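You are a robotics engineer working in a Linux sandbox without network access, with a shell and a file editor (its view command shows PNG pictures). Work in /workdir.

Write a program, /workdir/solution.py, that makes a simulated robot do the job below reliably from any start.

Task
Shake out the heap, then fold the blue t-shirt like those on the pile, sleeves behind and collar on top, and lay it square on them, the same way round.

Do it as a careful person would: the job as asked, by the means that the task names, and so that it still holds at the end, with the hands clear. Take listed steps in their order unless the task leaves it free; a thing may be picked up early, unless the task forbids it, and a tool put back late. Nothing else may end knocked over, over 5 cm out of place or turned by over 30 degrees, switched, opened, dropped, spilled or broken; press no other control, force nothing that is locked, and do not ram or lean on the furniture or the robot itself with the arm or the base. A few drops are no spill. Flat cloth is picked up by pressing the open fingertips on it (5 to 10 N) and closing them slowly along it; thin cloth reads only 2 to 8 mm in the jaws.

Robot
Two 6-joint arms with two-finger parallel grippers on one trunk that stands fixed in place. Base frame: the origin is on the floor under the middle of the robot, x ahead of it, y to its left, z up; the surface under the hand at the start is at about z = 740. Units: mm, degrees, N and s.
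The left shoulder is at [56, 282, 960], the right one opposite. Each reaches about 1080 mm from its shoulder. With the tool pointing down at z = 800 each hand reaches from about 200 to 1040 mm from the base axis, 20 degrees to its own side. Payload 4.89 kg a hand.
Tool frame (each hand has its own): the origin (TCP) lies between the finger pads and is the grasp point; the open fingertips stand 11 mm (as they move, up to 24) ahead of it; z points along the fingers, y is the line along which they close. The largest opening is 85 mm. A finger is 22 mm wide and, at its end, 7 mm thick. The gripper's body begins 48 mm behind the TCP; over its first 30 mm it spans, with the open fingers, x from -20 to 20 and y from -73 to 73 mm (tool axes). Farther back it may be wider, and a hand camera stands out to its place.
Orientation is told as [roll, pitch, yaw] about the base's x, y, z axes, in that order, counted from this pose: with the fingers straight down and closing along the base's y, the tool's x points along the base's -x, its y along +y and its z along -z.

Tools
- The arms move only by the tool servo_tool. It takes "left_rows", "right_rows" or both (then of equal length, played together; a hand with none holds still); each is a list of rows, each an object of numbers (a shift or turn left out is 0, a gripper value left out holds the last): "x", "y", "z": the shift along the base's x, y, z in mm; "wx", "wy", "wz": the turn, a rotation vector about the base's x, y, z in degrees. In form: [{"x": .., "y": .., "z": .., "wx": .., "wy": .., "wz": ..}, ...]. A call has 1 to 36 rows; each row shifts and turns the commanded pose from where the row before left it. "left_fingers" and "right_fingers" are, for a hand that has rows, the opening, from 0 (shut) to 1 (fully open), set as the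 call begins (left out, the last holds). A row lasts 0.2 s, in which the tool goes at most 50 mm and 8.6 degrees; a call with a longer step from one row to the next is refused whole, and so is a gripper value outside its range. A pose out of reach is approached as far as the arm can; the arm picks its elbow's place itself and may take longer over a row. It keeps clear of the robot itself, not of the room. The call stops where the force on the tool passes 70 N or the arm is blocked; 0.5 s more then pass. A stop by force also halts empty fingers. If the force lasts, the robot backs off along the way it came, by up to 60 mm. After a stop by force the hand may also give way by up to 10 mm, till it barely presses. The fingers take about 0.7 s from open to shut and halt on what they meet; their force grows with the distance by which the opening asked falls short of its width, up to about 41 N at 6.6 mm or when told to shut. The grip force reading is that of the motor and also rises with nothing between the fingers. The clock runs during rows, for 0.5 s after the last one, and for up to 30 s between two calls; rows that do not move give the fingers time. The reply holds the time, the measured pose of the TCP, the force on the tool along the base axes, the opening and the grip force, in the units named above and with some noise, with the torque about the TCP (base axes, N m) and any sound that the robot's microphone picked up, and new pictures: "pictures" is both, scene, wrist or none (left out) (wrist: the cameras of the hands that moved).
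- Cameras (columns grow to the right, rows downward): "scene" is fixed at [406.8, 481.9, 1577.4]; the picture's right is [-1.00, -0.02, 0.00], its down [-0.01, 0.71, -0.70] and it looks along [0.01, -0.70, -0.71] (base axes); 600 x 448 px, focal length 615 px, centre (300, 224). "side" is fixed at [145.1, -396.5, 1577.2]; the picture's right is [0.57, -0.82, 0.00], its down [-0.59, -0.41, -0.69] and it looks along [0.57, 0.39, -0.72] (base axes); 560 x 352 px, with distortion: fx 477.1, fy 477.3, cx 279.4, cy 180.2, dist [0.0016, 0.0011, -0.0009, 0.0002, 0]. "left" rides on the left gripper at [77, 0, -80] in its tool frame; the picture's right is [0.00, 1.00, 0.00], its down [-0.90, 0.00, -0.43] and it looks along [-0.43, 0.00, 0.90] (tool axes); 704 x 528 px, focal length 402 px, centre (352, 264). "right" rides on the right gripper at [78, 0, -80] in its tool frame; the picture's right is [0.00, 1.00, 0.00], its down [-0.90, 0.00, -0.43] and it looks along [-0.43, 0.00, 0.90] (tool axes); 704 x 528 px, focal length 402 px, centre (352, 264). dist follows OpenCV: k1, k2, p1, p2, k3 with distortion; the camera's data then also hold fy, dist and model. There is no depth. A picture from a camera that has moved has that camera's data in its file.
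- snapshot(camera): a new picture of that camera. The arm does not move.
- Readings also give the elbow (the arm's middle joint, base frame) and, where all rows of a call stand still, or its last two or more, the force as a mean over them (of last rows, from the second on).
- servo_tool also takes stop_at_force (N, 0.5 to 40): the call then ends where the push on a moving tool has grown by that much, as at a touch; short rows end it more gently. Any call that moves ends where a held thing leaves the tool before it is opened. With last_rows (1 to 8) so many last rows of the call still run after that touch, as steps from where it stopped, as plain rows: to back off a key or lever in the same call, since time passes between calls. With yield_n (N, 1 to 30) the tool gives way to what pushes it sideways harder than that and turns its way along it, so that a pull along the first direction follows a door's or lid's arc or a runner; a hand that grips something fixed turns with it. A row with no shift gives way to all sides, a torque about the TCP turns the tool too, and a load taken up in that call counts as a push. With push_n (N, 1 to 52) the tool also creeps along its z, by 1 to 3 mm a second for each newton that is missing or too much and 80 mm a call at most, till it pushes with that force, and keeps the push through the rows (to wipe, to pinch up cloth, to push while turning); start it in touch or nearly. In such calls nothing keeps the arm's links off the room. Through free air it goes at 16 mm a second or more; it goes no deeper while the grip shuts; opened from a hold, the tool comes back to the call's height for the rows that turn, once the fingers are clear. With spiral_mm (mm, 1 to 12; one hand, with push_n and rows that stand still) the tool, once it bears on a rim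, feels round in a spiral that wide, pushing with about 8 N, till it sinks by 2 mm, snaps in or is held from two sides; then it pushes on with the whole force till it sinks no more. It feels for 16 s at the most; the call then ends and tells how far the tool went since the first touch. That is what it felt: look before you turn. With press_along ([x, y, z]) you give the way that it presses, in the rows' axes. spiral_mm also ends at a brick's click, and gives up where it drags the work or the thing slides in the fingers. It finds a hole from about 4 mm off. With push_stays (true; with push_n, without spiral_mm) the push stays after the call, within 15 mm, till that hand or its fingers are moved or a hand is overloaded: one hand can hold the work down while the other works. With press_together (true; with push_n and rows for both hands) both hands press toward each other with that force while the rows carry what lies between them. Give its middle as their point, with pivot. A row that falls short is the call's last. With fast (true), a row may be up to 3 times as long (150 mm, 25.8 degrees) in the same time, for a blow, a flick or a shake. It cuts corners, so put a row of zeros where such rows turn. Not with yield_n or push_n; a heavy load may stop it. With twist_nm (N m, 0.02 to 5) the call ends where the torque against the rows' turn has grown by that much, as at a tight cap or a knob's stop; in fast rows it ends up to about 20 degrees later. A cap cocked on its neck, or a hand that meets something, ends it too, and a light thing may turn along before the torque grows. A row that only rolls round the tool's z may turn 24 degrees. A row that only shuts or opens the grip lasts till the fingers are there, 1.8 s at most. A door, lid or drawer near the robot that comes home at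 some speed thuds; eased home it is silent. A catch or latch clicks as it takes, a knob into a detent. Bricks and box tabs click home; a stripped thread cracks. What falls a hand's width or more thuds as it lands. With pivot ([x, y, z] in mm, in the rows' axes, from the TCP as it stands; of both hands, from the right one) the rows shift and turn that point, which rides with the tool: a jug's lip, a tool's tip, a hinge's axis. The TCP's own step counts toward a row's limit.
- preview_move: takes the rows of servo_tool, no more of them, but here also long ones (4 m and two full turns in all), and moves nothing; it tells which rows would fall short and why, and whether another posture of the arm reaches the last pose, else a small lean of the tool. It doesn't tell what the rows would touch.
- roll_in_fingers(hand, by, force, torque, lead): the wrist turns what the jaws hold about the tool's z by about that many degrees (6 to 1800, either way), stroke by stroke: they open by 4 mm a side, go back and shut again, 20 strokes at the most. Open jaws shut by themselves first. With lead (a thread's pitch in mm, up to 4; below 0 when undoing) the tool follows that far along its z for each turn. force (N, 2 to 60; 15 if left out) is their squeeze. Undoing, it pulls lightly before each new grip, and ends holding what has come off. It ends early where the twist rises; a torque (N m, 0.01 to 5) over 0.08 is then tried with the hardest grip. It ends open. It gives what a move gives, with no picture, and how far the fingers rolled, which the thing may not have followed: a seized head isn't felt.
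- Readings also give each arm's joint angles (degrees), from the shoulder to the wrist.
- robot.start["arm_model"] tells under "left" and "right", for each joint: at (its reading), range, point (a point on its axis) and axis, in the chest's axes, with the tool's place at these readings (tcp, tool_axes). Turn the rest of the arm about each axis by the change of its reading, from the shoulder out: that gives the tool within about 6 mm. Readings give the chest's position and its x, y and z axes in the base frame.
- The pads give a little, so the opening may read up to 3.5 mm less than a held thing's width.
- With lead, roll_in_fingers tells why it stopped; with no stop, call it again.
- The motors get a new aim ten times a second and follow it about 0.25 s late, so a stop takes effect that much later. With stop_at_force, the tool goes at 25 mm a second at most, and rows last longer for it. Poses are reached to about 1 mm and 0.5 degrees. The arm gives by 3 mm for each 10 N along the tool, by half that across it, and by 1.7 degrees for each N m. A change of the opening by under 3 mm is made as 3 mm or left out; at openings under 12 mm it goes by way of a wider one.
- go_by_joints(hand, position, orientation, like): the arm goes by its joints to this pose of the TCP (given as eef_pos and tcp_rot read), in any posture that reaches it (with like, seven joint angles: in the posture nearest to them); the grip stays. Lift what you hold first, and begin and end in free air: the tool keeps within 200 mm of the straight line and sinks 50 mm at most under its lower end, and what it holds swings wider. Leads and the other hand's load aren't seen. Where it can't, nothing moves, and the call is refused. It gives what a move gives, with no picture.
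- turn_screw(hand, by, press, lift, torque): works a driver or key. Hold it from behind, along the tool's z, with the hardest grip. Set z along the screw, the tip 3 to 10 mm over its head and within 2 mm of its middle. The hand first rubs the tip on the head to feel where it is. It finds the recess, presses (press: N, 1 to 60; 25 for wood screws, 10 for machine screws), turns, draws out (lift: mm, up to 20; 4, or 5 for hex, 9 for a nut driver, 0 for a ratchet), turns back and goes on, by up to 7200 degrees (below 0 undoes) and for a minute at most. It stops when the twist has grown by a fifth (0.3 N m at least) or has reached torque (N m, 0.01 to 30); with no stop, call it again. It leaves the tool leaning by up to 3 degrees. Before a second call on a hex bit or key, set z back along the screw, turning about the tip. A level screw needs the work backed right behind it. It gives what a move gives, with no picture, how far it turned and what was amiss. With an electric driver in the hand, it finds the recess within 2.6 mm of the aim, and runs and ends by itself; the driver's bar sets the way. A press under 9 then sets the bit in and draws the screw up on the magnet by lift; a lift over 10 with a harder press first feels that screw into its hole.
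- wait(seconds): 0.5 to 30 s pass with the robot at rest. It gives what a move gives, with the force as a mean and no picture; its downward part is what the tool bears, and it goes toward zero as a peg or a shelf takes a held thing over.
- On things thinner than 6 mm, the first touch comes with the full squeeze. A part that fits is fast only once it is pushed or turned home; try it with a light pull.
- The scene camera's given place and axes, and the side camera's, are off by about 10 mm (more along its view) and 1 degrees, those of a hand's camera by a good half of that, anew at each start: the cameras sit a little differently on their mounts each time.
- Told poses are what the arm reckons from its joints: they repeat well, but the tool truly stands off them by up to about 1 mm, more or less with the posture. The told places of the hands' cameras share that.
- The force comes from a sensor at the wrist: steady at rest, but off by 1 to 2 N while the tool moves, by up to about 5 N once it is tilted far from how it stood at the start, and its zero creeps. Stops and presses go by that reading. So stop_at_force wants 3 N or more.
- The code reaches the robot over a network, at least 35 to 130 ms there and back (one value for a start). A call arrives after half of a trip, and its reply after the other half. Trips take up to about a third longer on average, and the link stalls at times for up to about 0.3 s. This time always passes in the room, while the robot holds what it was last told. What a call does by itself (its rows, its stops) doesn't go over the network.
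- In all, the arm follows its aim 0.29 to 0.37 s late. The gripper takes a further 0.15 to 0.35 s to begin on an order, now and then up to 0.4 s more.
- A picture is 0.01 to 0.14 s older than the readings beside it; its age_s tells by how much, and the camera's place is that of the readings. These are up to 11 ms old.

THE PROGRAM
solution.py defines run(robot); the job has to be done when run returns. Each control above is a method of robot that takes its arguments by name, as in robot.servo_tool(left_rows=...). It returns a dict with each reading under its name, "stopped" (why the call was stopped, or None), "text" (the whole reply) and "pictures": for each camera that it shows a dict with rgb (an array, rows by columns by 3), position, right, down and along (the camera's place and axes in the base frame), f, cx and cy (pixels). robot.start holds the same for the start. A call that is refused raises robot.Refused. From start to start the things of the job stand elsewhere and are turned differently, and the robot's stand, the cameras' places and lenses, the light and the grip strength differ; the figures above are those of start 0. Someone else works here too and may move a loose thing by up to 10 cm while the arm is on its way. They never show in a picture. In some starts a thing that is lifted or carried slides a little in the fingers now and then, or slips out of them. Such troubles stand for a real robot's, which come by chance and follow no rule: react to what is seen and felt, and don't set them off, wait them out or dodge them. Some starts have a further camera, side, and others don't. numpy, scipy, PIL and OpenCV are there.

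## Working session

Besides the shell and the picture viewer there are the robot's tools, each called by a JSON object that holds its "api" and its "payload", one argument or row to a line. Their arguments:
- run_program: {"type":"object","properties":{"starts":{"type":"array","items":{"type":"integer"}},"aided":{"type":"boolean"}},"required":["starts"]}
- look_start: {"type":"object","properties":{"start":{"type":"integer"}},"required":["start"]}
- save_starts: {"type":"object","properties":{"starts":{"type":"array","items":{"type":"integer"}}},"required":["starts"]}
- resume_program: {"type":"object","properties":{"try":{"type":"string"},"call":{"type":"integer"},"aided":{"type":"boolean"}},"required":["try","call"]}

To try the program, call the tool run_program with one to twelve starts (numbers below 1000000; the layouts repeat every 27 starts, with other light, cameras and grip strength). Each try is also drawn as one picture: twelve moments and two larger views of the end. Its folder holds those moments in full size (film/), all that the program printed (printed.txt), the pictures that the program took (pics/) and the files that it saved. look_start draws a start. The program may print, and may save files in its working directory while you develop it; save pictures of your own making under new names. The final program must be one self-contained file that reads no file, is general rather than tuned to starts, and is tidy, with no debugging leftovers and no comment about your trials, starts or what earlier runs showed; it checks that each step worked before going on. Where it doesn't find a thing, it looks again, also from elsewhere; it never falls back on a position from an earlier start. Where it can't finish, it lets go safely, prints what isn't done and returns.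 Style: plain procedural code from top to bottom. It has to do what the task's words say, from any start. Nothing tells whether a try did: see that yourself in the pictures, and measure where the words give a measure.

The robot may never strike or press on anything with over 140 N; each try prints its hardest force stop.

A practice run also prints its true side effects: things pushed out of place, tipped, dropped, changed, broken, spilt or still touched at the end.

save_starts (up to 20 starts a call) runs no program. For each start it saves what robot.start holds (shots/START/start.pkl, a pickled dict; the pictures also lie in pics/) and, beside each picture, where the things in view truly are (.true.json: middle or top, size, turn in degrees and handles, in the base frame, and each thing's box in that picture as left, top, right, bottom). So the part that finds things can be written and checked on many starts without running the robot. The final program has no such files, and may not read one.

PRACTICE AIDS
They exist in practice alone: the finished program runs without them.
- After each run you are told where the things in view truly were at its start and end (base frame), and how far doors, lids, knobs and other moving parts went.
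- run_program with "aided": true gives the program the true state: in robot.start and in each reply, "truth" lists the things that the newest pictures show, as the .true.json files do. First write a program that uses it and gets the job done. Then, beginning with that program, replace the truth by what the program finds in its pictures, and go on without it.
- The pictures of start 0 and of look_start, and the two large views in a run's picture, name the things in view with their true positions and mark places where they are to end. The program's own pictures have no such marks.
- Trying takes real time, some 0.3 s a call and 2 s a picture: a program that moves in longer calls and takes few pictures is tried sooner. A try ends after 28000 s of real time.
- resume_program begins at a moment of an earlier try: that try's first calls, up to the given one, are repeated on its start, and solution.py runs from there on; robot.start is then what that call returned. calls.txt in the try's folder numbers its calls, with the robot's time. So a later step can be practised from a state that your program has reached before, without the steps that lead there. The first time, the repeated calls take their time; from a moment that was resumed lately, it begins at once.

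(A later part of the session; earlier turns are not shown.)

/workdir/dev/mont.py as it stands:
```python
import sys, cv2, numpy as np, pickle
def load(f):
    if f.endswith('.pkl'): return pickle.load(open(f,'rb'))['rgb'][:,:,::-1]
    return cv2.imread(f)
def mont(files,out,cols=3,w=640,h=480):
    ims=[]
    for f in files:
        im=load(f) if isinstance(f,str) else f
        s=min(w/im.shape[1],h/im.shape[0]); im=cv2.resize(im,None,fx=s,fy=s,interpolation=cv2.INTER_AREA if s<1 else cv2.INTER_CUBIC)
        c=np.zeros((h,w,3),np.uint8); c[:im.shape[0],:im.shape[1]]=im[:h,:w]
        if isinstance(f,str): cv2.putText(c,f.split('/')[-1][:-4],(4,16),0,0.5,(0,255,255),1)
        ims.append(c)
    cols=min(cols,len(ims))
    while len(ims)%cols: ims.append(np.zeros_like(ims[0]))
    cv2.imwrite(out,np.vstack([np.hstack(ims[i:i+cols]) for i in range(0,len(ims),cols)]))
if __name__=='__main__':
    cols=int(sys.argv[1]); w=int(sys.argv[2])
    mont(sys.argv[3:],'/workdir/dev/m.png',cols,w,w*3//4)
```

```bash
cd /workdir/dev; cat shape.py
```

```text
# ---------------------------------------------------------------- shapes

def cloth_in(views, heights):
    """Cloth on or beside the table that fills the space between these heights; its print; and the cells seen."""
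    room = filled(np.array([[0, state["near corner"][1] - 90], [state["far corner"][0] - 8, state["near corner"][1] - 90],
                            state["far corner"] - 8, [0, state["far corner"][1] - 8]]))
    cloth = room
    for z in heights:
        colours, seen = top_view(views, z)
        blue = seen & (blueness(colours) > 0.22)
        printed = ndimage.binary_fill_holes(blue) & seen & ~blue
        cloth = cloth & (blue | printed)
    return grown(grown(cloth, -3), 3), printed, seen | ~room


def corners_of(outline):
    """The indices of an outline's sharp outer corners."""
    before, after = outline - np.roll(outline, 6, 0), np.roll(outline, -6, 0) - outline
    bend = (heading(after.T) - heading(before.T) + 180) % 360 - 180
    return np.flatnonzero((bend > 25) & (bend == ndimage.maximum_filter1d(bend, 11, mode="wrap")))


def collar_of(outline, facing=None):
    """The middle between the collar's two points, and the direction in which the collar faces; None if none shows."""
    best, found = 3.0, None
    corners = corners_of(outline)
    for first in corners:
        for count in (corners - first) % len(outline):
            if 60 < count < 115:
                arc = np.roll(outline, -first, 0)[:count + 1]
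                middle, width = (arc[0] + arc[-1]) / 2, length(arc[-1] - arc[0])
                out = -left_of(unit(arc[-1] - arc[0]))
                bow = 1 - ((arc - middle) @ left_of(out) / (width / 2)) ** 2
                depth = (middle - arc) @ out @ bow / (bow @ bow)
                score = np.hypot.reduce([(width - 156) / 12, (depth - 27) / 6, np.std((middle - arc) @ out - depth * bow) / 2.5,
                                         0 if facing is None else length(out - facing) / 0.3])
                if score < best:
                    best, found = score, (middle, out)
    return found


def box_of(outline, axis):
    """A folded garment's rectangle: the middle of its foot, its axis from there to the collar, its width and length."""
    for _ in range(3):
        along, beside = outline @ axis, outline @ left_of(axis)
        share = (along - along.min()) / np.ptp(along)
        sides = [(share > 0.12) & (share < 0.75) & (sign * (beside - beside.mean()) > 0) for sign in (1, -1)]
        axis = unit(axis + left_of(axis) * np.mean([np.polyfit(along[k], beside[k], 1)[0] for k in sides]))
    along, beside = outline @ axis, outline @ left_of(axis)
    left, right = (np.median(beside[k]) for k in sides)
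    foot = np.median(along[(share < 0.5) & (abs(beside - (left + right) / 2) < 0.38 * (left - right))])
    return {"foot": foot * axis + (left + right) / 2 * left_of(axis), "axis": axis, "width": left - right,
            "length": along.max() - foot, "outline": outline}


def middle_of(box):
    return box["foot"] + box["axis"] * box["length"] / 2


def centre_of(mask):
    return spots_of(np.argwhere(mask).mean(0))


def nearest(outline, spot):
    return outline[length(outline - spot).argmin()]


def inward_at(outline, spot):
    """The direction into the cloth from a spot on its outline."""
    k = length(outline - spot).argmin()
    return left_of(unit(outline[(k + 12) % len(outline)] - outline[k - 12]))


def line_through(points):
    """The straight line that most of these points lie on: a point, the direction, and the typical miss."""
    fit = cv2.fitLine(points.astype(np.float32), cv2.DIST_WELSCH, 6, 0.01, 0.001).ravel().astype(float)
    return fit[2:], fit[:2], np.percentile(abs((points - fit[2:]) @ left_of(fit[:2])), 70)


def edge_facing(outline, direction):
    """The points of an outline at which it faces this direction, to within 25 degrees."""
    return outline[unit((np.roll(outline, -6, 0) - np.roll(outline, 6, 0))) @ left_of(direction) > 0.9]


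# ---------------------------------------------------------------- finding the shirts

def look_closely(spots, heights, pick, again=2):
    """Look down on {hand: spot}, and again where a picked patch of cloth runs out of sight. Gives it and its print."""
    views = []
    for _ in range(again + 1):
        views += look(spots)
        cloth, printed, seen = cloth_in(views, heights)
        patch = pick(cloth)
        hidden = patches(grown(patch, 6) & ~seen, 120)
        if not hidden:
            break
        spot = centre_of(hidden[0])
        spots = {h: spot + other - nearest(np.array([*spots.values()]), spot) for h, other in spots.items()}
    state["views"] = views
    return patch, printed & patch


def find_shirt(spots, again=2):
    """The outline of the loose shirt, and where its print shows (None if it does not)."""
    def pick(cloth):
        found = patches(cloth & ~grown(filled(state["pile"]["outline"]), 10), 2e4)
        if not found:
            raise Trouble("the shirt is not where it was expected")
        return found[0]

    patch, printed = look_closely(spots, [TABLE + 4], pick, again)
    return outline_of(patch), centre_of(printed) if printed.sum() * CELL ** 2 > 2000 else None


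def find_pile(spot, axis=None, top=PILE_TOP):
    """Measure the pile, which stands near this spot."""
    def pick(cloth):
        found = patches(cloth, 5e4)
        if not found:
            raise Trouble("the pile is not where it was expected")
        return min(found, key=lambda patch: length(centre_of(patch) - spot))

    outline = outline_of(look_closely({"left": spot}, [top - 17, top - 2], pick)[0])
    if axis is None:
        collar = collar_of(outline)
        if collar is None:
            raise Trouble("the pile shows no collar")
        axis = collar[1]
    state["pile"] = box_of(outline, axis)
    return state["pile"]


def find_both(views):
    """Roughly where the pile and the loose shirt lie: the pile is the larger and squarer of the two."""
    found = patches(cloth_in(views, [PILE_TOP - 17, PILE_TOP - 2])[0], 1.5e4)
    if len(found) < 2:
        raise Trouble("the heap and the pile cannot be told apart")
    found.sort(key=lambda patch: -patch.sum() ** 2 / np.prod(cv2.minAreaRect(outline_of(patch).astype(np.float32))[1]))
    return centre_of(found[0]), centre_of(found[1])
```

```bash
cd /workdir/dev; sed -n 1,330p steps.py
```

```text
# ---------------------------------------------------------------- handling cloth

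def radius(hand, spot):
    return length(spot - SHOULDER[hand])


def x_at(hand, y, distance):
    """The x at which a hand at this y is this far from its shoulder."""
    return SHOULDER[hand][0] + np.sqrt(max(distance ** 2 - (y - SHOULDER[hand][1]) ** 2, 0))


def grip(hand, spot, line, usual):
    """A spot, and a yaw near the usual one that closes the fingers as nearly along a line as lets both tips touch."""
    for change in sorted(range(-90, 91, 5), key=abs):
        yaw = usual + (heading(line) + change - usual) % 180 - 90
        for lean in sorted(range(-40, 51, 2), key=abs):
            R = tool(yaw, lean, unit(spot - SHOULDER[hand]))
            if not overreach(*posture(hand, at(spot, TABLE + 30), R))[:2].any():
                if abs(R[2, 1]) < 0.09:
                    return spot, yaw
                break
    raise Trouble("the cloth lies out of reach")


def check_unmoved(hand, spot):
    """Make sure that the cloth under a hovering hand lies as it did in the last look."""
    around = np.dstack([*np.mgrid[-45:45:3, -45:45:3], np.zeros((30, 30))]) + at(spot, TABLE + 8)
    colours, seen = sample(take(hand), around)
    for view in state["views"]:
        earlier, shown = sample(view, around)
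        both = seen & shown
        if both.sum() > 400 and np.mean((blueness(colours) > 0.22)[both] != (blueness(earlier) > 0.22)[both]) < 0.25:
            return
    raise Missed("the cloth has been moved")


def pinch(grips, width=44, push=7, top=TABLE + 8, hover=140):
    """Press the open fingertips on the cloth at {hand: (spot, yaw)} and close them."""
    move([{h: (at(spot, top + hover), tool(yaw)) for h, (spot, yaw) in grips.items()}], fingers=width, rest=1)
    for hand, (spot, _) in grips.items():
        check_unmoved(hand, spot)
    move([{h: (at(spot, top + 40), tool(yaw)) for h, (spot, yaw) in grips.items()}])
    for hand in grips:
        touch_down(hand)
    set_fingers(grips, 0, push_n=push, press_along=[0, 0, -1])
    if min(map(opening, grips)) < 1:
        let_go(grips, [0, 0], width)
        raise Missed("a pinch came up empty")


def pair(right, left, z, yaw=-90, lean=0, way=X):
    """Poses for both hands at one height, with the same attitude."""
    return {"left": (at(left, z), tool(yaw, lean, way)), "right": (at(right, z), tool(yaw, lean, way))}


def raise_and_stretch(right, way, span, z, yaw=-90):
    """Lift what both hands hold into a line from this place of the right hand, and pull it just taut."""
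    goal = pair(right + 20 * way, right + (span - 25) * way, z, yaw)
    if max(position(h)[2] for h in HANDS) < 1000:
        move([{h: (at(0.75 * position(h) + 0.25 * goal[h][0], 1000), attitude(h)) for h in HANDS}, goal])
    else:
        move([goal])
    for step, options in ((55, {"stop_at_force": 3}), (-4, {})):
        move([{h: (position(h) + at(way, 0) * step * sign, attitude(h)) for h, sign in zip(HANDS, (1, -1))}], **options)
    return (position("left") - position("right"))[:2]


def fold_over(grips, point, normal, rise=0.35, lean=0):
    """Carry the pinched spots in arcs to their mirror images across a line, and let go."""
    stops = []
    for t in np.linspace(0, 1, 7)[1:]:
        stops.append({})
        for hand, (spot, yaw) in grips.items():
            distance = 2 * (point - spot) @ normal
            share = t / 2 + (1 - np.cos(np.pi * t)) / 4
            z = TABLE + 28 + 11 * t + rise * distance * np.sin(np.pi * t)
            stops[-1][hand] = at(spot + share * distance * normal, z), tool(yaw, lean * t, -normal)
    move(stops, step=33)
    let_go(grips, lean * normal, 34 - lean * 0.8)


def retried(step, *arguments):
    """Do a step, up to three times while its grasp misses."""
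    for _ in range(2):
        try:
            return step(*arguments)
        except Missed as trouble:
            print("Trying again:", trouble)
    return step(*arguments)


# ---------------------------------------------------------------- shaking out

def outermost_tip(outline):
    """The middle of the end of the lobe that sticks out farthest from a heap."""
    reach = length(outline - centre_of(filled(outline)))
    lobe = (reach > reach.max() - 20) & (length(outline - outline[reach.argmax()]) < 70)
    return nearest(outline, outline[lobe].mean(0))


def lift_by_tip(spot):
    """Take the shirt up by its outermost tip and shake it out."""
    outline, _ = find_shirt({"right": spot})
    tip = outermost_tip(outline)
    inward = unit(centre_of(filled(outline)) - tip)
    pinch({"right": grip("right", tip + 13 * inward, inward, -45)}, width=50, top=TABLE + 20, hover=190)
    over = state["near corner"] + [300, 380]
    way = unit(over - SHOULDER["right"])
    over = SHOULDER["right"] + way * min(radius("right", over), 745)
    move([{"right": (at(position("right"), 1000), attitude("right"))},
          {"right": (at(over, 1400), tool(heading(way), 50, way))},
          {"right": (at(over, 1690), tool(heading(way), 90, way))}])
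    shake(["right"], 120, 3)


def sight_lowest_corner(spot, azimuth, distance):
    """Look sideways at the hanging shirt. Gives the camera's place and its lowest corner as seen from there."""
    R = tool(azimuth, 66, toward(azimuth))
    move([{"left": (spot - distance * R[:, 2], R)}], fingers=85, rest=2)
    view = take("left")
    eye = camera(view)[0]
    across, heights = np.arange(-170, 170, CELL), np.arange(1400, 790, -CELL)
    points = at(spot, 0) + across[:, None] * at(left_of(toward(azimuth)), 0) + heights[:, None, None] * UP
    colours, seen = sample(view, points)
    found = patches(grown(grown(seen & (blueness(colours) > 0.33), -2), 2), 1500)
    if not found:
        raise Trouble("nothing hangs from the hand")
    rows, columns = np.nonzero(found[0])
    return eye, points[rows.max(), int(columns[rows >= rows.max() - 3].mean())]


def catch_lowest_corner():
    """With the left hand, take the corner of the shirt that hangs lowest."""
    corner = position("right") - 735 * UP
    distance = radius("left", corner[:2])
    azimuth = heading(corner[:2] - SHOULDER["left"]) - np.degrees(np.arccos(min((distance + 25000 / distance) / 780, 1)))
    eye, corner = sight_lowest_corner(corner, azimuth - 35, 300)
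    other_eye, other = sight_lowest_corner(corner + 22 * UP, azimuth, 190)
    shares = np.linalg.lstsq(np.stack([corner - eye, other_eye - other], 1), other_eye - eye, rcond=None)[0]
    sighted, corner = eye + shares[0] * (corner - eye), other_eye + shares[1] * (other - other_eye)
    if length(corner - sighted) > 20:
        raise Missed("the two views disagree about the lowest corner")
    R = attitude("left")
    move([{"left": (corner + at(ahead * toward(azimuth), up), R)} for ahead, up in ((-130, 35), (9, 19))], step=35)
    set_fingers(["left"], 0)
    if opening("left") < 1:
        set_fingers(["left"], 85)
        shift(["left"], -200 * R[:, 2])
        raise Missed("the lowest corner was not caught")


def lay_diagonally():
    """Stretch the shirt between its two corners and draw it out on the table; the right hand lets go."""
    span = length(position("left") - position("right")) + 15
    front, y = state["near corner"] + [50, 40]
    right = np.array([max(front, x_at("right", y, 315)), y])
    way = unit(np.array([max(1.2 * (y + 230), 0, x_at("left", y + span, 315) - right[0]), span]))
    ahead = np.clip(x_at("right", y + 326 - 370 * way[0], 890) - right[0] - 286 * way[0], 220, 400)
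    line = raise_and_stretch(right + 240 * X, way, span, 1330)
    stops = ((ahead, 1300), (ahead, 1200), (0, 1200 - ahead), (0.1 * (400 - ahead), 790))
    move([pair(right - x * left_of(way), right - x * left_of(way) + line, z) for x, z in stops])
    let_go(["right"], [0, 0], 50)
    return right + 200 * way - (ahead - 90) * left_of(way), way


# ---------------------------------------------------------------- folding

def lay_face_up(spot, way):
    """The left hand holds a hem corner. Add the shoulder of that side, and spread the shirt toward the robot."""
    outline, _ = find_shirt({"right": spot}, again=0)
    collar = collar_of(outline, turn(UP, -125)[:2, :2] @ way)
    if collar is None:
        raise Trouble("the shirt has not fallen open")
    middle, out = collar
    shoulder = nearest(outline, middle + (state["pile"]["width"] / 2 + 8) * left_of(out) - 32 * out)
    pinch({"right": grip("right", shoulder - 20 * out, left_of(out), -45)})
    front, y = state["near corner"] + [0, 85]
    end = np.clip(760, front + 400, front + 500)
    start = max(end - 440, 320)
    line = raise_and_stretch(np.array([start + 60, y]), toward(80), 610, 1310)
    shake(HANDS, 60, 2)
    stops = ((start, 1280), (start + 40, 1190), (end - 20, 790), (end, 772))
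    move([pair(np.array([x, y]), [x, y] + line, z, -85) for x, z in stops], step=35)
    let_go(["left"], [0, 0], 50)


def lay_face_down():
    """The right hand holds a shoulder. Add the hem below it, and lay the shirt over with that side folded in."""
    shoulder = position("right")[:2]
    outline, printed = find_shirt({"left": shoulder + [-150, 480]}, again=0)
    if printed is None:
        raise Trouble("the shirt does not lie face up")
    near, far = outline[(outline @ [-1, 1.2]).argmax()], outline[(outline @ [1, 1.2]).argmax()]
    if not 320 < length(far - near) < 520:
        raise Trouble("the hem does not lie open")
    way = unit(far - near)
    hem = nearest(outline, (near + far) / 2 + (state["pile"]["width"] / 2 - 5) * way)
    pinch({"left": grip("left", hem - 22 * left_of(way), way, -90)})
    span = length(position("left") - position("right"))
    front, side = state["near corner"]
    y = np.clip(-330, side + 15, side + 90)
    end = np.clip(max(x_at("right", y, 410), x_at("left", y + span, 410)), front + 25, front + 130)
    start = min(end + 535, x_at("right", y, 1015), x_at("left", y + span, 1015))
    line = raise_and_stretch(np.array([min(shoulder[0], 760), y]), Y, span, 1330)
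    shake(HANDS, 60, 2)
    stops = ((start, 1290, 55), (start, 1235, 55), (end + 55, 800, 40), (end, 770, 40))
    move([pair(np.array([x, y]), [x, y] + line, z, lean=lean) for x, z, lean in stops], step=35)
    let_go(HANDS, [-45, 0])
    return np.array([end - 10, y - 55])


def fold_far_side(corner):
    """Fold the far sleeve and the far side in, so that the collar ends in the middle."""
    outline, _ = find_shirt({"left": corner + [190, 560], "right": corner + [230, 160]})
    point, axis, miss = line_through(edge_facing(outline, -X))
    axis *= -np.sign(axis[1])
    collar = collar_of(outline, axis)
    if collar is None or miss > 10:
        raise Trouble("the first fold does not lie straight")
    away = left_of(axis)
    below, beside = (collar[0] - outline) @ axis, (outline - point) @ away
    sleeve, hem = outline[beside.argmax()], outline[(beside + below).argmax()]
    width = np.clip(2 * (collar[0] - point) @ away, state["pile"]["width"] - 5, state["pile"]["width"] + 12)
    grips = {"left": grip("left", hem + 20 * (axis - away), away, -90), "right": grip("right", sleeve - 17 * away, away, -30)}
    pinch(grips)
    fold_over(grips, point + (width + 14) * away, -away)
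    return point + width / 2 * away + axis * ((collar[0] - point) @ axis), axis


def fold_hem(collar, axis):
    """Fold the hem up to just under the collar."""
    outline, _ = find_shirt({"left": collar - 540 * axis, "right": collar - 140 * axis})
    strip = box_of(outline, axis)
    axis = strip["axis"]
    spot, beside = strip["foot"] + 27 * axis, 100 * left_of(axis)
    if radius("right", spot + beside) < max(radius("left", spot + beside + 580 * axis) - 30, 900):
        beside = -beside
    grips = {"left": spot + beside, "right": spot - beside} if radius("right", spot - beside) < 1000 else {"left": spot}
    grips = {h: grip(h, spot, axis, 0) for h, spot in grips.items()}
    pinch(grips, width=56, push=12, top=TABLE + 14)
    fold = strip["foot"] + (strip["length"] - state["pile"]["length"] - 30) * axis
    fold_over(grips, fold, axis, 0.35 if len(grips) > 1 else 0.22, 15)
    return fold + 200 * axis, axis


# ---------------------------------------------------------------- stacking

def way_to_draw(pile, package):
    """The shortest shift of the pile after which both hands can work over it, or None."""
    beside = -left_of(pile["axis"])
    others = cv2.convexHull(package["outline"].astype(np.float32))
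    for cramped, stretched, margin in ((410, 1000, 10), (370, 1015, 10), (300, 1040, -40)):
        for distance in range(0, 700, 10):
            for angle in sorted(range(-30, 31, 3), key=abs):
                offset = distance * toward(heading(beside) + angle)
                foot, moved = pile["foot"] + offset, pile["outline"][::5] + offset
                if (radius("right", foot + 327 * pile["axis"] + 90 * beside) < stretched
                        and radius("left", foot - 90 * beside) > cramped
                        and moved[:, 0].min() > min(state["near corner"][0] + margin, pile["outline"][:, 0].min() - 1)
                        and moved[:, 0].max() < state["far corner"][0] - 50
                        and max(cv2.pointPolygonTest(others, tuple(p), True) for p in moved) < -40):
                    return offset
    return None


def draw_pile(offset):
    """Press on the middle of the pile and draw it over the table."""
    pile = state["pile"]
    spot, yaw = grip("left", middle_of(pile), pile["axis"], -90)
    move([{"left": (at(spot, PILE_TOP + z), tool(yaw))} for z in (160, 40)], fingers=43)
    touch_down("left")
    set_fingers(["left"], 43, push_n=25)
    shift(["left"], at(offset, 0), step=14, push_n=25)
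    shift(["left"], 130 * UP, fingers=52)
    return find_pile(middle_of(pile) + offset, pile["axis"])


def astride(spot, face, z, lean=0):
    """Poses for both hands on the folded edge of a package whose front looks in this direction when it hangs."""
    return pair(spot - 90 * left_of(face), spot + 90 * left_of(face), z, heading(face) - 90, lean, face)


def lay_package(package, face_up, foot, axis, top):
    """Hang the package from its folded edge and lay it down face up, with that edge at foot."""
    front, edge = package["axis"] if face_up else -package["axis"], package["foot"] + 8 * package["axis"]
    pinch({h: grip(h, p[:2], front, heading(front) - 90) for h, (p, _) in astride(edge, front, 0).items()},
          width=56, push=12, top=package["top"])
    stops = [astride(edge + ahead * package["axis"], front, z) for ahead, z in
             ((5, package["top"] + 55), (100, package["top"] + 225), (210, top + 390))]
    lifted, swing = edge + 210 * package["axis"], (heading(axis) - heading(front) + 180) % 360 - 180
    for share in (1 / 3, 2 / 3, 1):
        spot = lifted + share * (foot + 250 * axis - lifted)
        stops.append(astride(spot, toward(heading(front) + share * swing), top + 400, 30 * share))
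    move(stops, step=35)
    stops = ((327, 390, 45), (327, 340, 45), (67, 75, 40), (7, 32, 40))
    move([astride(foot + ahead * axis, axis, top + z, lean) for ahead, z, lean in stops], step=30)
    let_go(HANDS, -50 * axis)


def push_pile(home):
    """Push the pile back by its side, with the fingertips just over the table."""
    for _ in range(5):
        pile = state["pile"]
        offset = middle_of(home) - middle_of(pile)
        twist = (heading(home["axis"]) - heading(pile["axis"]) + 180) % 360 - 180
        if length(offset) < 18 and abs(twist) < 8:
            return
        normal = left_of(pile["axis"])
        if offset @ normal < 0.5 * length(offset):
            break
        spot = middle_of(pile) - pile["width"] / 2 * normal
        R = tool(heading(pile["axis"]) - 90, 12, normal)
        move([{"left": (at(spot - 36 * normal, TABLE + z), R)} for z in (190, 28)], fingers=85)
        touch_down("left")
        shift(["left"], 5 * UP)
        z, spot = position("left")[2], spot - 14 * normal
        move([{"left": (at(spot, z), R)}, {"left": (at(spot + offset, z), turn(UP, twist) @ R)}], step=16)
        move([{"left": (position("left") + at(-25 * normal, up), attitude("left"))} for up in (0, 130)])
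        find_pile(middle_of(home), home["axis"], PILE_TOP + 12)
    if length(offset) > 40 or abs(twist) > 20:
        raise Trouble("the pile is not back in its place")


def find_package(spot, axis):
    outline, _ = find_shirt({"left": spot + [-60, 330], "right": spot})
    return box_of(outline, axis) | {"top": TABLE + 20}


def stack(spot, axis):
    package = find_package(spot, axis)
```

```bash
cd /workdir/dev; sed -n 331,800p steps.py; cat dbg.py mk.sh
```

```text
    pile = home = find_pile(middle_of(state["pile"]), state["pile"]["axis"])
    offset = way_to_draw(pile, package)
    if offset is None:
        raise Trouble("there is no room to bring the pile within reach")
    if offset.any():
        pile = draw_pile(offset)
    lay_package(find_package(spot, axis), False, pile["foot"], pile["axis"], PILE_TOP)
    move([{"left": (at(middle_of(pile) + [0, 60], 1150), tool(-90)), "right": (at(SHOULDER["right"] + [400, 150], 1150), tool(0))}])
    find_pile(middle_of(pile), pile["axis"], PILE_TOP + 12)
    push_pile(home)


def run(robot):
    state.clear()
    state.update({"robot": robot, "reading": robot.start, "far corner": np.array([1e4, 1e4]),
                  "mount": {h: np.zeros(6) for h in HANDS}, "white": {h: 1.0 for h in HANDS}})
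    try:
        pile, heap = find_both(survey_table())
        find_pile(pile)
        retried(lift_by_tip, heap)
        retried(catch_lowest_corner)
        retried(lay_face_up, *lay_diagonally())
        corner = retried(lay_face_down)
        stack(*retried(fold_hem, *retried(fold_far_side, corner)))
    except Trouble as trouble:
        print("Not done:", trouble)


# ---- development only
import time, pickle, inspect
T0 = time.time(); SKIP = "run retried inspect_logged look_closely servo move take main".split()
def log(*a):
    with open("log.txt", "a") as f:
        f.write(" ".join(str(np.round(x, 1).tolist() if isinstance(x, (np.ndarray, float)) else x) for x in a) + "\n")
def where():
    return "/".join(f.function for f in inspect.stack(0)[2:12][::-1] if f.function not in SKIP and f.function[0] not in "<_")
def shirt_truth(r):
    return [(t["own_corners"], t["neck"], t["top_z"], t["corners"]) if "own_corners" in t else (t["centre"], t["yaw"]) for t in r.get("truth") or [] if "shirt" in t["name"]]
def keep():
    return {k: v for k, v in state.items() if k not in ("robot", "reading", "views")}
class Logged:
    def __init__(s, robot):
        s.r = robot; s.n = 0; s.k = 0; s.start = robot.start; s.Refused = robot.Refused
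    def note(s, r, tag):
        s.n += 1
        log("#%d" % s.n, tag, "t=%.1f real=%.0f" % (r["time_s"], time.time() - T0), "STOP " + r["stopped"][:90] if r.get("stopped") else "")
        for h in HANDS:
            log("    ", h, r[h + "_eef_pos"], r[h + "_tcp_rot"], "F", r[h + "_contact_force"], "w", r[h + "_gripper_width"], r[h + "_finger_force"], r[h + "_joint angles"])
        extra = [l for l in r.get("text", "").split("\n") if not l.startswith(("time_s", "left", "right", "chest", "stopped in row"))]
        if extra: log("     text", " | ".join(extra)[:400])
        return r
    def servo_tool(s, **a): return s.note(s.r.servo_tool(**a), where())
    def wait(s, **a): return s.note(s.r.wait(**a), where())
    def snapshot(s, camera):
        r = s.r.snapshot(camera=camera); s.n += 1; s.k += 1
        name = "v_%03d_%s" % (s.k, camera)
        pickle.dump(dict(r["pictures"][camera], truth=r.get("truth"), where=where(), state=keep(), reading={k: v for k, v in state["reading"].items() if k != "pictures"}), open(name + ".pkl", "wb"))
        log("#%d" % s.n, "snap", name, where(), shirt_truth(r))
        return r
PICS = []
def draw(marks=()):
    name, im, a = PICS[-1]
    for p, d in marks:
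        q = [tuple(int(v) for v in (np.array(im.shape[1::-1]) - 1 - (cells_of(np.asarray(x)[:2]) - a)[::-1])) for x in (p - d, p + d)]
        cv2.line(im, *q, (0, 0, 255), 2)
    cv2.imwrite(name, im)
_inspect = look_closely
def inspect_logged(spots, heights, pick, again=2):
    patch, printed = _inspect(spots, heights, pick, again)
    col, seen = top_view(state["views"], heights[-1])
    im = np.clip(col[..., ::-1] * 190, 0, 255).astype(np.uint8); im[~seen] = 90
    im[patch & ~grown(patch, -2)] = (0, 255, 0)
    a = np.maximum(cells_of(state["near corner"] - [120, 60]), 0); b = cells_of(state["far corner"])
    im = np.ascontiguousarray(im[a[0]:b[0], a[1]:b[1]][::-1, ::-1])
    w = where()
    cv2.putText(im, "%d %s" % (len(PICS), w[-60:]), (3, 14), 0, 0.45, (0, 0, 255), 1)
    PICS.append(("top_%02d.png" % len(PICS), im, a)); draw()
    log("INSPECT", len(PICS) - 1, w, "area", int(patch.sum() * 4), "print", int(printed.sum() * 4), "views", len(state["views"]))
    return patch, printed
look_closely = inspect_logged
_pinch = pinch
def pinch(grips, *a, **k):
    draw([(s, 20 * toward(y + 90)) for s, y in grips.values()])
    log("PINCH", {h: (np.round(s).tolist(), round(y)) for h, (s, y) in grips.items()})
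    return _pinch(grips, *a, **k)
_box_of = box_of
def box_of(*a):
    b = _box_of(*a)
    log("BOX", where(), "foot", b["foot"], "mid", middle_of(b), "axis %.1f w %.0f l %.0f" % (heading(b["axis"]), b["width"], b["length"]))
    return b
_run = run
def run(robot):
    _run(Logged(robot))
cd /workdir/dev; cat motion.py see.py shape.py steps.py "$@" > ../solution.py; python3 -m pyflakes ../solution.py 2>/dev/null; python3 -c "import ast;ast.parse(open('/workdir/solution.py').read())"
```

```bash
cd /workdir/runs; ls | tail -14; tail -42 034_start10/log.txt | cut -c1-260; cat 034_start10/printed.txt
```

```text
032_start7
032_start8
033_start0
033_start1
033_start10
033_start12
033_start22
033_start4
034_start10
034_start17
034_start18
034_start22
034_start4
034_start7
INSPECT 8 stack/draw_pile/find_pile area 91528 print 7408 views 1
BOX stack/draw_pile/find_pile foot [468.6, 387.3] mid [642.6, 374.6] axis -4.2 w 270 l 349
#116 stack/find_package/find_shirt/look t=244.2 real=1035 
     left [521.0, 76.1, 1245.1] [-0.1, 12.0, -89.8] F [0.5, 1.1, 0.0] w 85.1 0.1 [27.7, 16.5, 0.0, 55.0, 65.8, 100.5, -61.6]
     right [581.4, -253.4, 1246.3] [0.0, 11.8, -89.9] F [0.6, -0.2, -0.8] w 85.1 0.1 [-1.9, 5.2, 0.0, 69.9, 74.7, 78.2, 88.0]
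#117 snap v_036_left stack/find_package/find_shirt/look [([[508.0, -246.0, 761.0], [616.0, -299.0, 754.0], [532.0, -224.0, 761.0], [637.0, -192.0, 745.0]], [588.0, -352.0, 742.0], 795.0, [[452.0, -33.0, 752.0], [458.0, -329.0, 755.0], [711.0, -354.0, 762.0], [
#118 snap v_037_right stack/find_package/find_shirt/look [([[508.0, -246.0, 761.0], [616.0, -299.0, 754.0], [532.0, -224.0, 761.0], [637.0, -192.0, 745.0]], [588.0, -352.0, 742.0], 795.0, [[452.0, -33.0, 752.0], [458.0, -329.0, 755.0], [711.0, -354.0, 762.0], 
INSPECT 9 stack/find_package/find_shirt area 91916 print 0 views 2
BOX stack/find_package foot [582.1, -18.6] mid [585.8, -199.0] axis -88.9 w 274 l 361
PINCH {'left': ([492.0, -28.0], 1), 'right': ([672.0, -25.0], 1)}
#119 stack/lay_package/pinch/pinch t=248.7 real=1039 
     left [492.4, -27.4, 900.0] [-0.3, -3.7, 1.2] F [-0.1, 0.4, 0.5] w 56.4 0.0 [34.3, 23.3, 0.0, 99.9, 126.4, 91.9, 35.4]
     right [671.7, -25.1, 899.3] [0.3, 4.1, 1.1] F [0.9, 0.4, 0.1] w 56.4 0.1 [21.6, 38.7, 0.0, 72.9, 107.9, 88.3, 20.5]
#120 snap v_038_left stack/lay_package/pinch/pinch/check_unmoved [([[508.0, -246.0, 761.0], [616.0, -299.0, 754.0], [532.0, -224.0, 761.0], [637.0, -192.0, 745.0]], [588.0, -352.0, 742.0], 795.0, [[452.0, -33.0, 752.0], [458.0, -329.0, 755.0], [711.0, -354.0, 
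#121 snap v_039_right stack/lay_package/pinch/pinch/check_unmoved [([[508.0, -246.0, 761.0], [616.0, -299.0, 754.0], [532.0, -224.0, 761.0], [637.0, -192.0, 745.0]], [588.0, -352.0, 742.0], 795.0, [[452.0, -33.0, 752.0], [458.0, -329.0, 755.0], [711.0, -354.0,
#122 stack/lay_package/pinch/pinch t=250.3 real=1043 
     left [492.8, -28.5, 799.8] [-0.8, -3.6, 1.2] F [0.1, 0.7, 0.5] w 56.4 0.0 [34.2, 32.1, 0.0, 104.3, 139.9, 91.5, 35.3]
     right [673.0, -24.5, 800.1] [0.5, 4.0, 1.1] F [0.4, 0.4, 0.3] w 56.4 0.0 [21.6, 45.1, 0.0, 77.6, 119.2, 88.1, 20.5]
#123 stack/lay_package/pinch/pinch/touch_down/shift t=252.7 real=1056 STOP stopped in row 2 (left hand): the force on the tool changed by as much as was asked; the c
     left [493.2, -29.0, 769.0] [-1.0, -3.6, 1.2] F [-0.1, 0.8, 2.6] w 56.4 0.4 [34.1, 35.4, 0.0, 105.0, 143.9, 91.3, 35.2]
     right [672.8, -24.6, 800.1] [0.5, 4.0, 1.1] F [0.8, 0.2, 0.1] w 56.4 0.1 [21.6, 45.1, 0.0, 77.7, 119.3, 88.1, 20.5]
#124 stack/lay_package/pinch/pinch/touch_down/shift t=255.0 real=1070 STOP stopped in row 2 (right hand): the force on the tool changed by as much as was asked; the 
     left [493.1, -28.9, 769.4] [-0.9, -3.6, 1.2] F [-0.1, 0.6, 1.7] w 56.4 1.0 [34.2, 35.4, 0.0, 105.0, 143.8, 91.4, 35.3]
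     right [673.3, -24.0, 769.6] [0.2, 4.5, 1.0] F [0.0, 0.2, 2.7] w 56.4 0.6 [21.6, 47.8, 0.0, 77.7, 121.3, 88.2, 20.6]
#125 stack/lay_package/pinch/pinch/set_fingers t=260.9 real=1128 
     left [493.8, -30.3, 772.1] [-1.1, -4.0, 1.2] F [-0.1, 0.2, 11.2] w 7.6 32.7 [34.2, 35.2, 0.0, 105.0, 144.0, 91.4, 35.4]
     right [673.5, -24.5, 772.0] [0.7, 4.1, 1.0] F [1.7, -0.5, 12.1] w 7.6 19.3 [21.5, 47.4, 0.0, 78.2, 122.0, 87.9, 20.5]
#126 stack/lay_package t=269.3 real=1200 
     left [677.5, 355.1, 1172.4] [25.3, -6.3, -78.1] F [0.9, 0.5, 0.7] w 6.9 28.2 [-8.1, 2.3, 0.0, 93.3, 121.3, 86.0, -83.9]
     right [712.1, 183.4, 1172.7] [24.4, 7.2, -77.9] F [1.2, -0.4, -1.3] w 6.9 16.6 [35.0, 46.1, 0.0, 30.0, 101.3, 93.2, 113.8]
#127 stack/lay_package t=271.0 real=1215 
     left [723.2, 461.1, 1172.8] [30.2, 0.2, -93.8] F [0.6, 0.6, 1.3] w 6.9 27.9 [-19.4, 6.7, 0.0, 90.2, 125.1, 78.7, -110.4]
     right [710.3, 279.9, 1172.9] [42.7, 16.5, -91.7] F [2.3, 0.6, -2.5] w 6.4 15.6 [44.0, 53.4, 0.0, 27.2, 122.1, 109.9, 134.6]
#128 stack/lay_package t=276.5 real=1268 
     left [482.1, 477.4, 813.1] [25.5, -5.7, -94.1] F [4.8, 0.1, 8.4] w 7.1 30.7 [-39.0, 11.7, 0.0, 150.4, 177.9, 68.9, -128.9]
     right [468.3, 298.2, 811.6] [41.0, 1.8, -94.5] F [3.0, 0.6, 1.5] w 6.4 15.5 [60.9, 56.0, 0.0, 71.8, 149.1, 125.9, 149.1]
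#129 stack/lay_package/let_go/set_fingers t=278.9 real=1288 
     left [482.0, 476.9, 814.1] [26.2, -5.6, -94.3] F [0.7, 1.1, 1.1] w 22.1 0.1 [-39.2, 11.7, 0.0, 150.8, 178.7, 68.5, -129.2]
     right [468.8, 298.1, 810.7] [40.5, 2.0, -94.5] F [2.1, 0.5, -0.6] w 21.6 0.0 [60.8, 55.9, 0.0, 71.9, 149.1, 125.4, 149.2]
#130 stack/lay_package/let_go/shift t=280.0 real=1295 
     left [448.4, 479.0, 840.5] [19.4, -6.9, -93.0] F [0.6, 0.5, 0.9] w 22.1 0.1 [-40.9, -1.2, 0.0, 149.9, 158.4, 71.8, -131.1]
     right [441.8, 299.4, 834.5] [39.7, 2.5, -94.6] F [1.9, 0.3, -0.7] w 21.6 0.0 [62.4, 52.5, 0.0, 73.9, 146.5, 125.1, 151.5]
Not done: a hand fell short of its goal
```

```bash
cd /workdir/dev; cat off.py dry.py tops.py; cat meas.py | head -50
```

```text
"""offline helpers: load module, build views from saved pictures"""
import pickle, sys, glob, json, numpy as np, cv2
sys.path.insert(0,'/workdir/dev')
from mont import mont
LAY={22:(200,-422),24:(300,-422),0:(215,-450),1:(245,-580),2:(400,-615),3:(395,-420),4:(505,-325),5:(452,-585),6:(340,-280),7:(350,30),8:(448,-155),9:(295,-528),10:(408,-430),11:(445,-545),12:(445,-370),13:(398,-320),14:(243,-380),15:(495,-495),16:(405,-328),17:(295,-130),18:(548,-467),19:(195,-527),20:(445,-530),21:(288,-643),23:(300,-120),25:(492,-515),26:(365,-75)}
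def load(*files):
    g={}
    exec("".join(open('/workdir/dev/'+f+'.py').read() for f in files),g)
    g['state'].update(mount={h:np.zeros(6) for h in g['HANDS']},white={h:1.0 for h in g['HANDS']})
    return g
class Replay:
    def __init__(s,p): s.p=p
    def snapshot(s,camera): return {"pictures":{camera:s.p}}
def view(g,f,hand=None):
    p=pickle.load(open(f,'rb'))
    hand=hand or p.get('hand') or ('left' if f.endswith(('left.pkl','_l.pkl')) else 'right')
    g['state'].update(robot=Replay(p),reading=p['reading'])
    v=g['take'](hand); v['truth']=p.get('truth'); return v
def show(g,colours,box,marks=(),lines=(),text='',seen=None,zoom=1):
    im=np.clip(colours[...,::-1]*190,0,255).astype(np.uint8).copy()
    if seen is not None: im[~seen]//=3
    a=g['cells_of'](np.array(box[:2])); b=g['cells_of'](np.array(box[2:]))
    a=np.maximum(a,0); im=np.ascontiguousarray(im[a[0]:b[0],a[1]:b[1]][::-1,::-1]); b=a+im.shape[:2]
    im=cv2.resize(im,None,fx=zoom,fy=zoom,interpolation=cv2.INTER_CUBIC)
    def px(p):
        c=(np.asarray(p,float)[...,:2]-g['spots_of']([0,0]))/g['CELL']
        return np.rint(np.stack([(b[1]-0.5-c[...,1])*zoom,(b[0]-0.5-c[...,0])*zoom],-1)).astype(np.int32)
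    for l in lines: cv2.polylines(im,[px(l)],True,(0,255,0),1)
    for name,p in marks:
        q=tuple(map(int,px(p))); col=(0,0,255) if name[:1].isupper() else (0,255,255)
        cv2.circle(im,q,2,col,-1); cv2.putText(im,name,(q[0]+4,q[1]),0,0.4,col,1)
    cv2.putText(im,str(text),(3,14),0,0.5,(0,0,255),1)
    return im
def truth(s):
    return json.load(open(glob.glob('/workdir/shots/%d/pics/*scene.true.json'%(s%27))[0]))['things']

LAY={k:(round(x/50)*50,round((y+22)/50)*50-22) for k,(x,y) in LAY.items()}
LAY[0]=(250,-472); LAY[9]=(300,-522); LAY[15]=(500,-472); LAY=dict(sorted(LAY.items()))

PILE={0:(530,508,-105),1:(477,382,-91),2:(709,338,-100),3:(621,598,-91),4:(791,655,-92),5:(736,370,-83),6:(630,691,-93),7:(584,997,-94),8:(727,800,-97),9:(607,440,-85),10:(724,529,-94),11:(713,455,-98),12:(759,574,-81),13:(639,619,-85),14:(564,581,-95),19:(543,438,-99),20:(738,429,-88),21:(533,332,-84),22:(412,550,-89),24:(546,522,-83),25:(785,472,-86),26:(563,943,-90),
15:(790,500,-90),16:(690,640,-90),17:(590,840,-90),18:(810,510,-80),23:(590,840,-90)}
"""dry run of the whole program with made-up outlines"""
from off import *
from fake import Fake
import inspect as insp, time
def shirt():
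    half=[(78,0),(120,35),(365,165),(270,275),(228,255),(235,670)]
    notch=[(l,27*(1-(l/78)**2)) for l in np.linspace(-78,78,13)[1:-1]]
    return np.array([(-l,s) for l,s in half[::-1]]+notch+half,float)   # +l: B side
def one(s,loud=False):
    g=load('motion','see','shape','steps'); st=g['state']; c=np.array(LAY[s],float)
    toward,left_of,unit,heading,filled,position=(g[k] for k in 'toward left_of unit heading filled position'.split())
    W=dict(pile=np.array(PILE[s][:2],float),pa=toward(PILE[s][2]+90),stage='heap')
    def place(P,origin,out,flip=1): return origin+P[:,:1]*flip*left_of(out)-P[:,1:]*out
    def folded(L,w=135): return np.array([(-w,L),(-w,35),(-78,0)]+[(l,27*(1-(l/78)**2)) for l in np.linspace(-78,78,13)[1:-1]]+[(78,0),(w,35),(w,L)],float)
    def half(point,normal):
        return (np.dstack(np.meshgrid(*g['GRID'],indexing='ij'))-point)@normal>0
    def inspect(spots,heights,pick,again=2):
        g['look'](spots); who=[f.function for f in insp.stack(0)]
        cloth=filled(place(folded(351),W['pile']+175*W['pa'],W['pa'])); pr=cloth&False
        if 'lift_by_tip' in who:
            m=c+[270,390]; cloth|=filled(np.array([m+105*toward(a) for a in range(0,360,20)]))|filled(m+np.array([(0,-50),(-60,-140),(-100,-120),(-50,0)]))
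        elif 'lay_face_up' in who:
            spot,way=W['A']; A=spot-200*way+310*left_of(way); out=toward(heading(way)-131)
            cloth|=filled(place(shirt(),A+160*out+348*left_of(out),out))&half(A,-left_of(way))
        elif 'lay_face_down' in who:
            S=position('right')[:2]; m=filled(place(shirt(),S+[-138,-60],-g['Y'])); cloth|=m; pr=m
        elif 'fold_far_side' in who:
            e=W['e']; cloth|=filled(place(shirt(),e+[138,0],-g['Y']))&half(e,g['X'])
        elif 'fold_hem' in who: cloth|=filled(place(folded(670,138),W['e']+[138,0],-g['Y']))
        elif 'find_shirt' in who:
            cloth|=filled(place(folded(352,138),W['e']+[138,0],-g['Y'])) if 'up' not in W else filled(place(folded(355,138),W['up'][0]+355*W['up'][1],W['up'][1]))
        st['views']=[]
        p=pick(cloth); return p,pr&p
    def wrap(name,after=None,before=None):
        f=g[name]
        def w(*a,**k):
            if before: before(*a)
            r=f(*a,**k)
            if after: after(r,*a)
            return r
        g[name]=w
    def sight(spot,az,d):
        R=g['tool'](az,66,toward(az)); g['move']([{'left':(spot-d*R[:,2],R)}],fingers=85,rest=2)
        return position('left'),position('right')-[0,0,755]
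    g.update(look_closely=inspect,take=lambda h:{'hand':h},white_of=lambda v:1,rough_table=lambda v:np.r_[c,c+[700,1220]],fit_table=lambda v,e:e,check_unmoved=lambda *a:0,sight_lowest_corner=sight,find_both=lambda v:(W['pile'],c+[270,390]))
    wrap('lay_diagonally',lambda r:W.update(A=r)); wrap('lay_face_down',lambda r:W.update(e=r))
    wrap('lay_package',lambda r,p,fu,foot,axis,top:W.update(up=(foot,axis)) if top<760 else W.update(up=(foot*0-999,axis)))
    wrap('draw_pile',None,lambda o:(W.update(pile=W['pile']+o),print('  draw',o.round())))
    fp=g['find_pile']
    def find_pile(spot,*a):
        if insp.stack(0)[1].function=='push_pile': W['pile']=spot
        return fp(spot,*a)
    g['find_pile']=find_pile
    gr=g['grip']
    def grip(h,spot,line,usual):
        r=gr(h,spot,line,usual); ch=(r[1]+90-heading(line)+90)%180-90
        if abs(ch)>12: print('  grip turned',round(ch),h,spot.round(),insp.stack(0)[1].function)
        return r
    g['grip']=grip
    rs=g['raise_and_stretch']
    def ras(right,way,span,*a): f.taut=span; return rs(right,way,span,*a)
    g['raise_and_stretch']=ras
    f=Fake(g,loud=loud); print('layout',s,c,PILE[s]); t=time.time(); g['run'](f); print('  sim %.0f s, cpu %.0f'%(f.t,time.time()-t))
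if __name__=='__main__':
    a=sys.argv[1:]; loud='v' in a; a=[int(x) for x in a if x!='v']
    for s in a or LAY: one(s,loud)
import sys,glob,cv2,numpy as np
from mont import mont
# tops.py RUN starts(comma) picks(comma substrings or indices) width
run=sys.argv[1]; starts=sys.argv[2].split(','); idx=[int(i) for i in sys.argv[3].split(',')]; w=int(sys.argv[4]) if len(sys.argv)>4 else 470
ims=[]
for s in starts:
    F=sorted(glob.glob('/workdir/runs/%s_start%s/top_*.png'%(run,s)))
    for i in idx:
        im=cv2.imread(F[i]) if -len(F)<=i<len(F) else np.zeros((410,640,3),np.uint8)
        cv2.putText(im,s,(3,40),0,0.8,(0,255,255),2); ims.append(im)
mont(ims,'/workdir/dev/m.png',int(sys.argv[5]) if len(sys.argv)>5 else len(idx),w,w*410//640)
from off import *
g=load('motion','see','shape'); st=g['state']
globals().update({k:g[k] for k in 'length unit heading cloth_in patches outline_of spots_of grown top_view line_through edge_facing collar_of left_of X Y box_of'.split()})
def stage(r,name):
    F=[f for f in sorted(glob.glob(r+'/v_0*pkl'))[14:] if name+'/find_shirt' in pickle.load(open(f,'rb'))['where']]
    if not F: return None
    st.update(pickle.load(open(F[-1],'rb'))['state']); V=[view(g,f) for f in F]
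    cl,pr,seen=cloth_in(V,[744]); m=patches(cl&~grown(g['filled'](st['pile']['outline']),10))[0]
    return outline_of(m),V
def prof(o,ys): return [(round(o[abs(o[:,1]-y)<3][:,0].min()),round(o[abs(o[:,1]-y)<3][:,0].max())) for y in ys]
if __name__=='__main__':
  for r in sorted(glob.glob('/workdir/runs/%s_start*'%sys.argv[1])):
    print(r[-8:])
    for f in sorted(glob.glob(r+'/v_0*pkl'))[16:20]:
        p=pickle.load(open(f,'rb'))
        if 'sight' in p['where'] and p['truth']:
            t=[x for x in p['truth'] if x['name']=='blue t-shirt']; st['reading']=p['reading']; R=g['attitude']('right'); az=heading(R[:,2]); a=heading(g['attitude']('left')[:,2])
            if t: print('  az %.0f left az %.0f'%(az,a),[((np.array(c)-g['position']('right'))@g['turn'](g['UP'],az)).round().tolist() for c in t[0]['own_corners']])
    for n in ('fold_far_side','fold_hem'):
        s=stage(r,n)
        if s:
            o=s[0]; c=collar_of(o,-Y); print('  ',n,'collar',c and c[0].round(),prof(o,c[0][1]+np.array([70,200,340,480,620])))
```

```bash
cd /workdir/dev; python3 tops.py 034 10,22,4,18,17 2,3,4,5 470; grep -A2 "lay_face_down t=" ../runs/034_start4/log.txt | cut -c1-200;  grep -A2 "lay_face_down t=" ../runs/034_start18/log.txt | cut -c1-200; grep -A2 "lay_face_down t=" ../runs/034_start22/log.txt | cut -c1-200
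```

```text
#72 lay_face_down t=149.9 real=705 
     left [524.5, 321.0, 769.7] [40.5, 0.2, -90.1] F [3.1, -1.9, -0.2] w 1.5 42.0 [-6.6, 42.1, 0.0, 147.8, 230.2, 85.8, -95.3]
     right [524.4, -305.8, 769.8] [40.5, -0.2, -90.3] F [0.2, 1.5, 1.4] w 3.3 41.7 [-3.4, 41.9, 0.0, 146.9, 229.3, 88.2, 87.5]
#72 lay_face_down t=141.1 real=679 
     left [574.0, 217.8, 769.0] [40.2, 0.2, -90.2] F [1.3, -1.1, 2.3] w 2.0 43.1 [10.4, 41.0, 0.0, 134.2, 214.9, 96.7, -82.3]
     right [573.1, -384.4, 769.6] [40.2, 0.1, -90.3] F [1.3, 3.3, 0.5] w 2.7 43.1 [-16.2, 40.6, 0.0, 142.6, 222.2, 79.7, 77.8]
#72 lay_face_down t=147.4 real=676 
     left [330.3, 294.4, 770.8] [-1.7, 18.4, -97.4] F [2.1, -2.8, 6.0] w 4.4 15.5 [13.6, 10.8, 0.0, 150.1, 157.0, 108.1, -82.9]
     right [329.3, -331.2, 771.9] [-8.2, -13.2, -84.3] F [3.4, 2.5, 5.2] w 3.6 25.0 [2.4, 7.7, 0.0, 150.1, 150.1, 103.5, 88.5]
```

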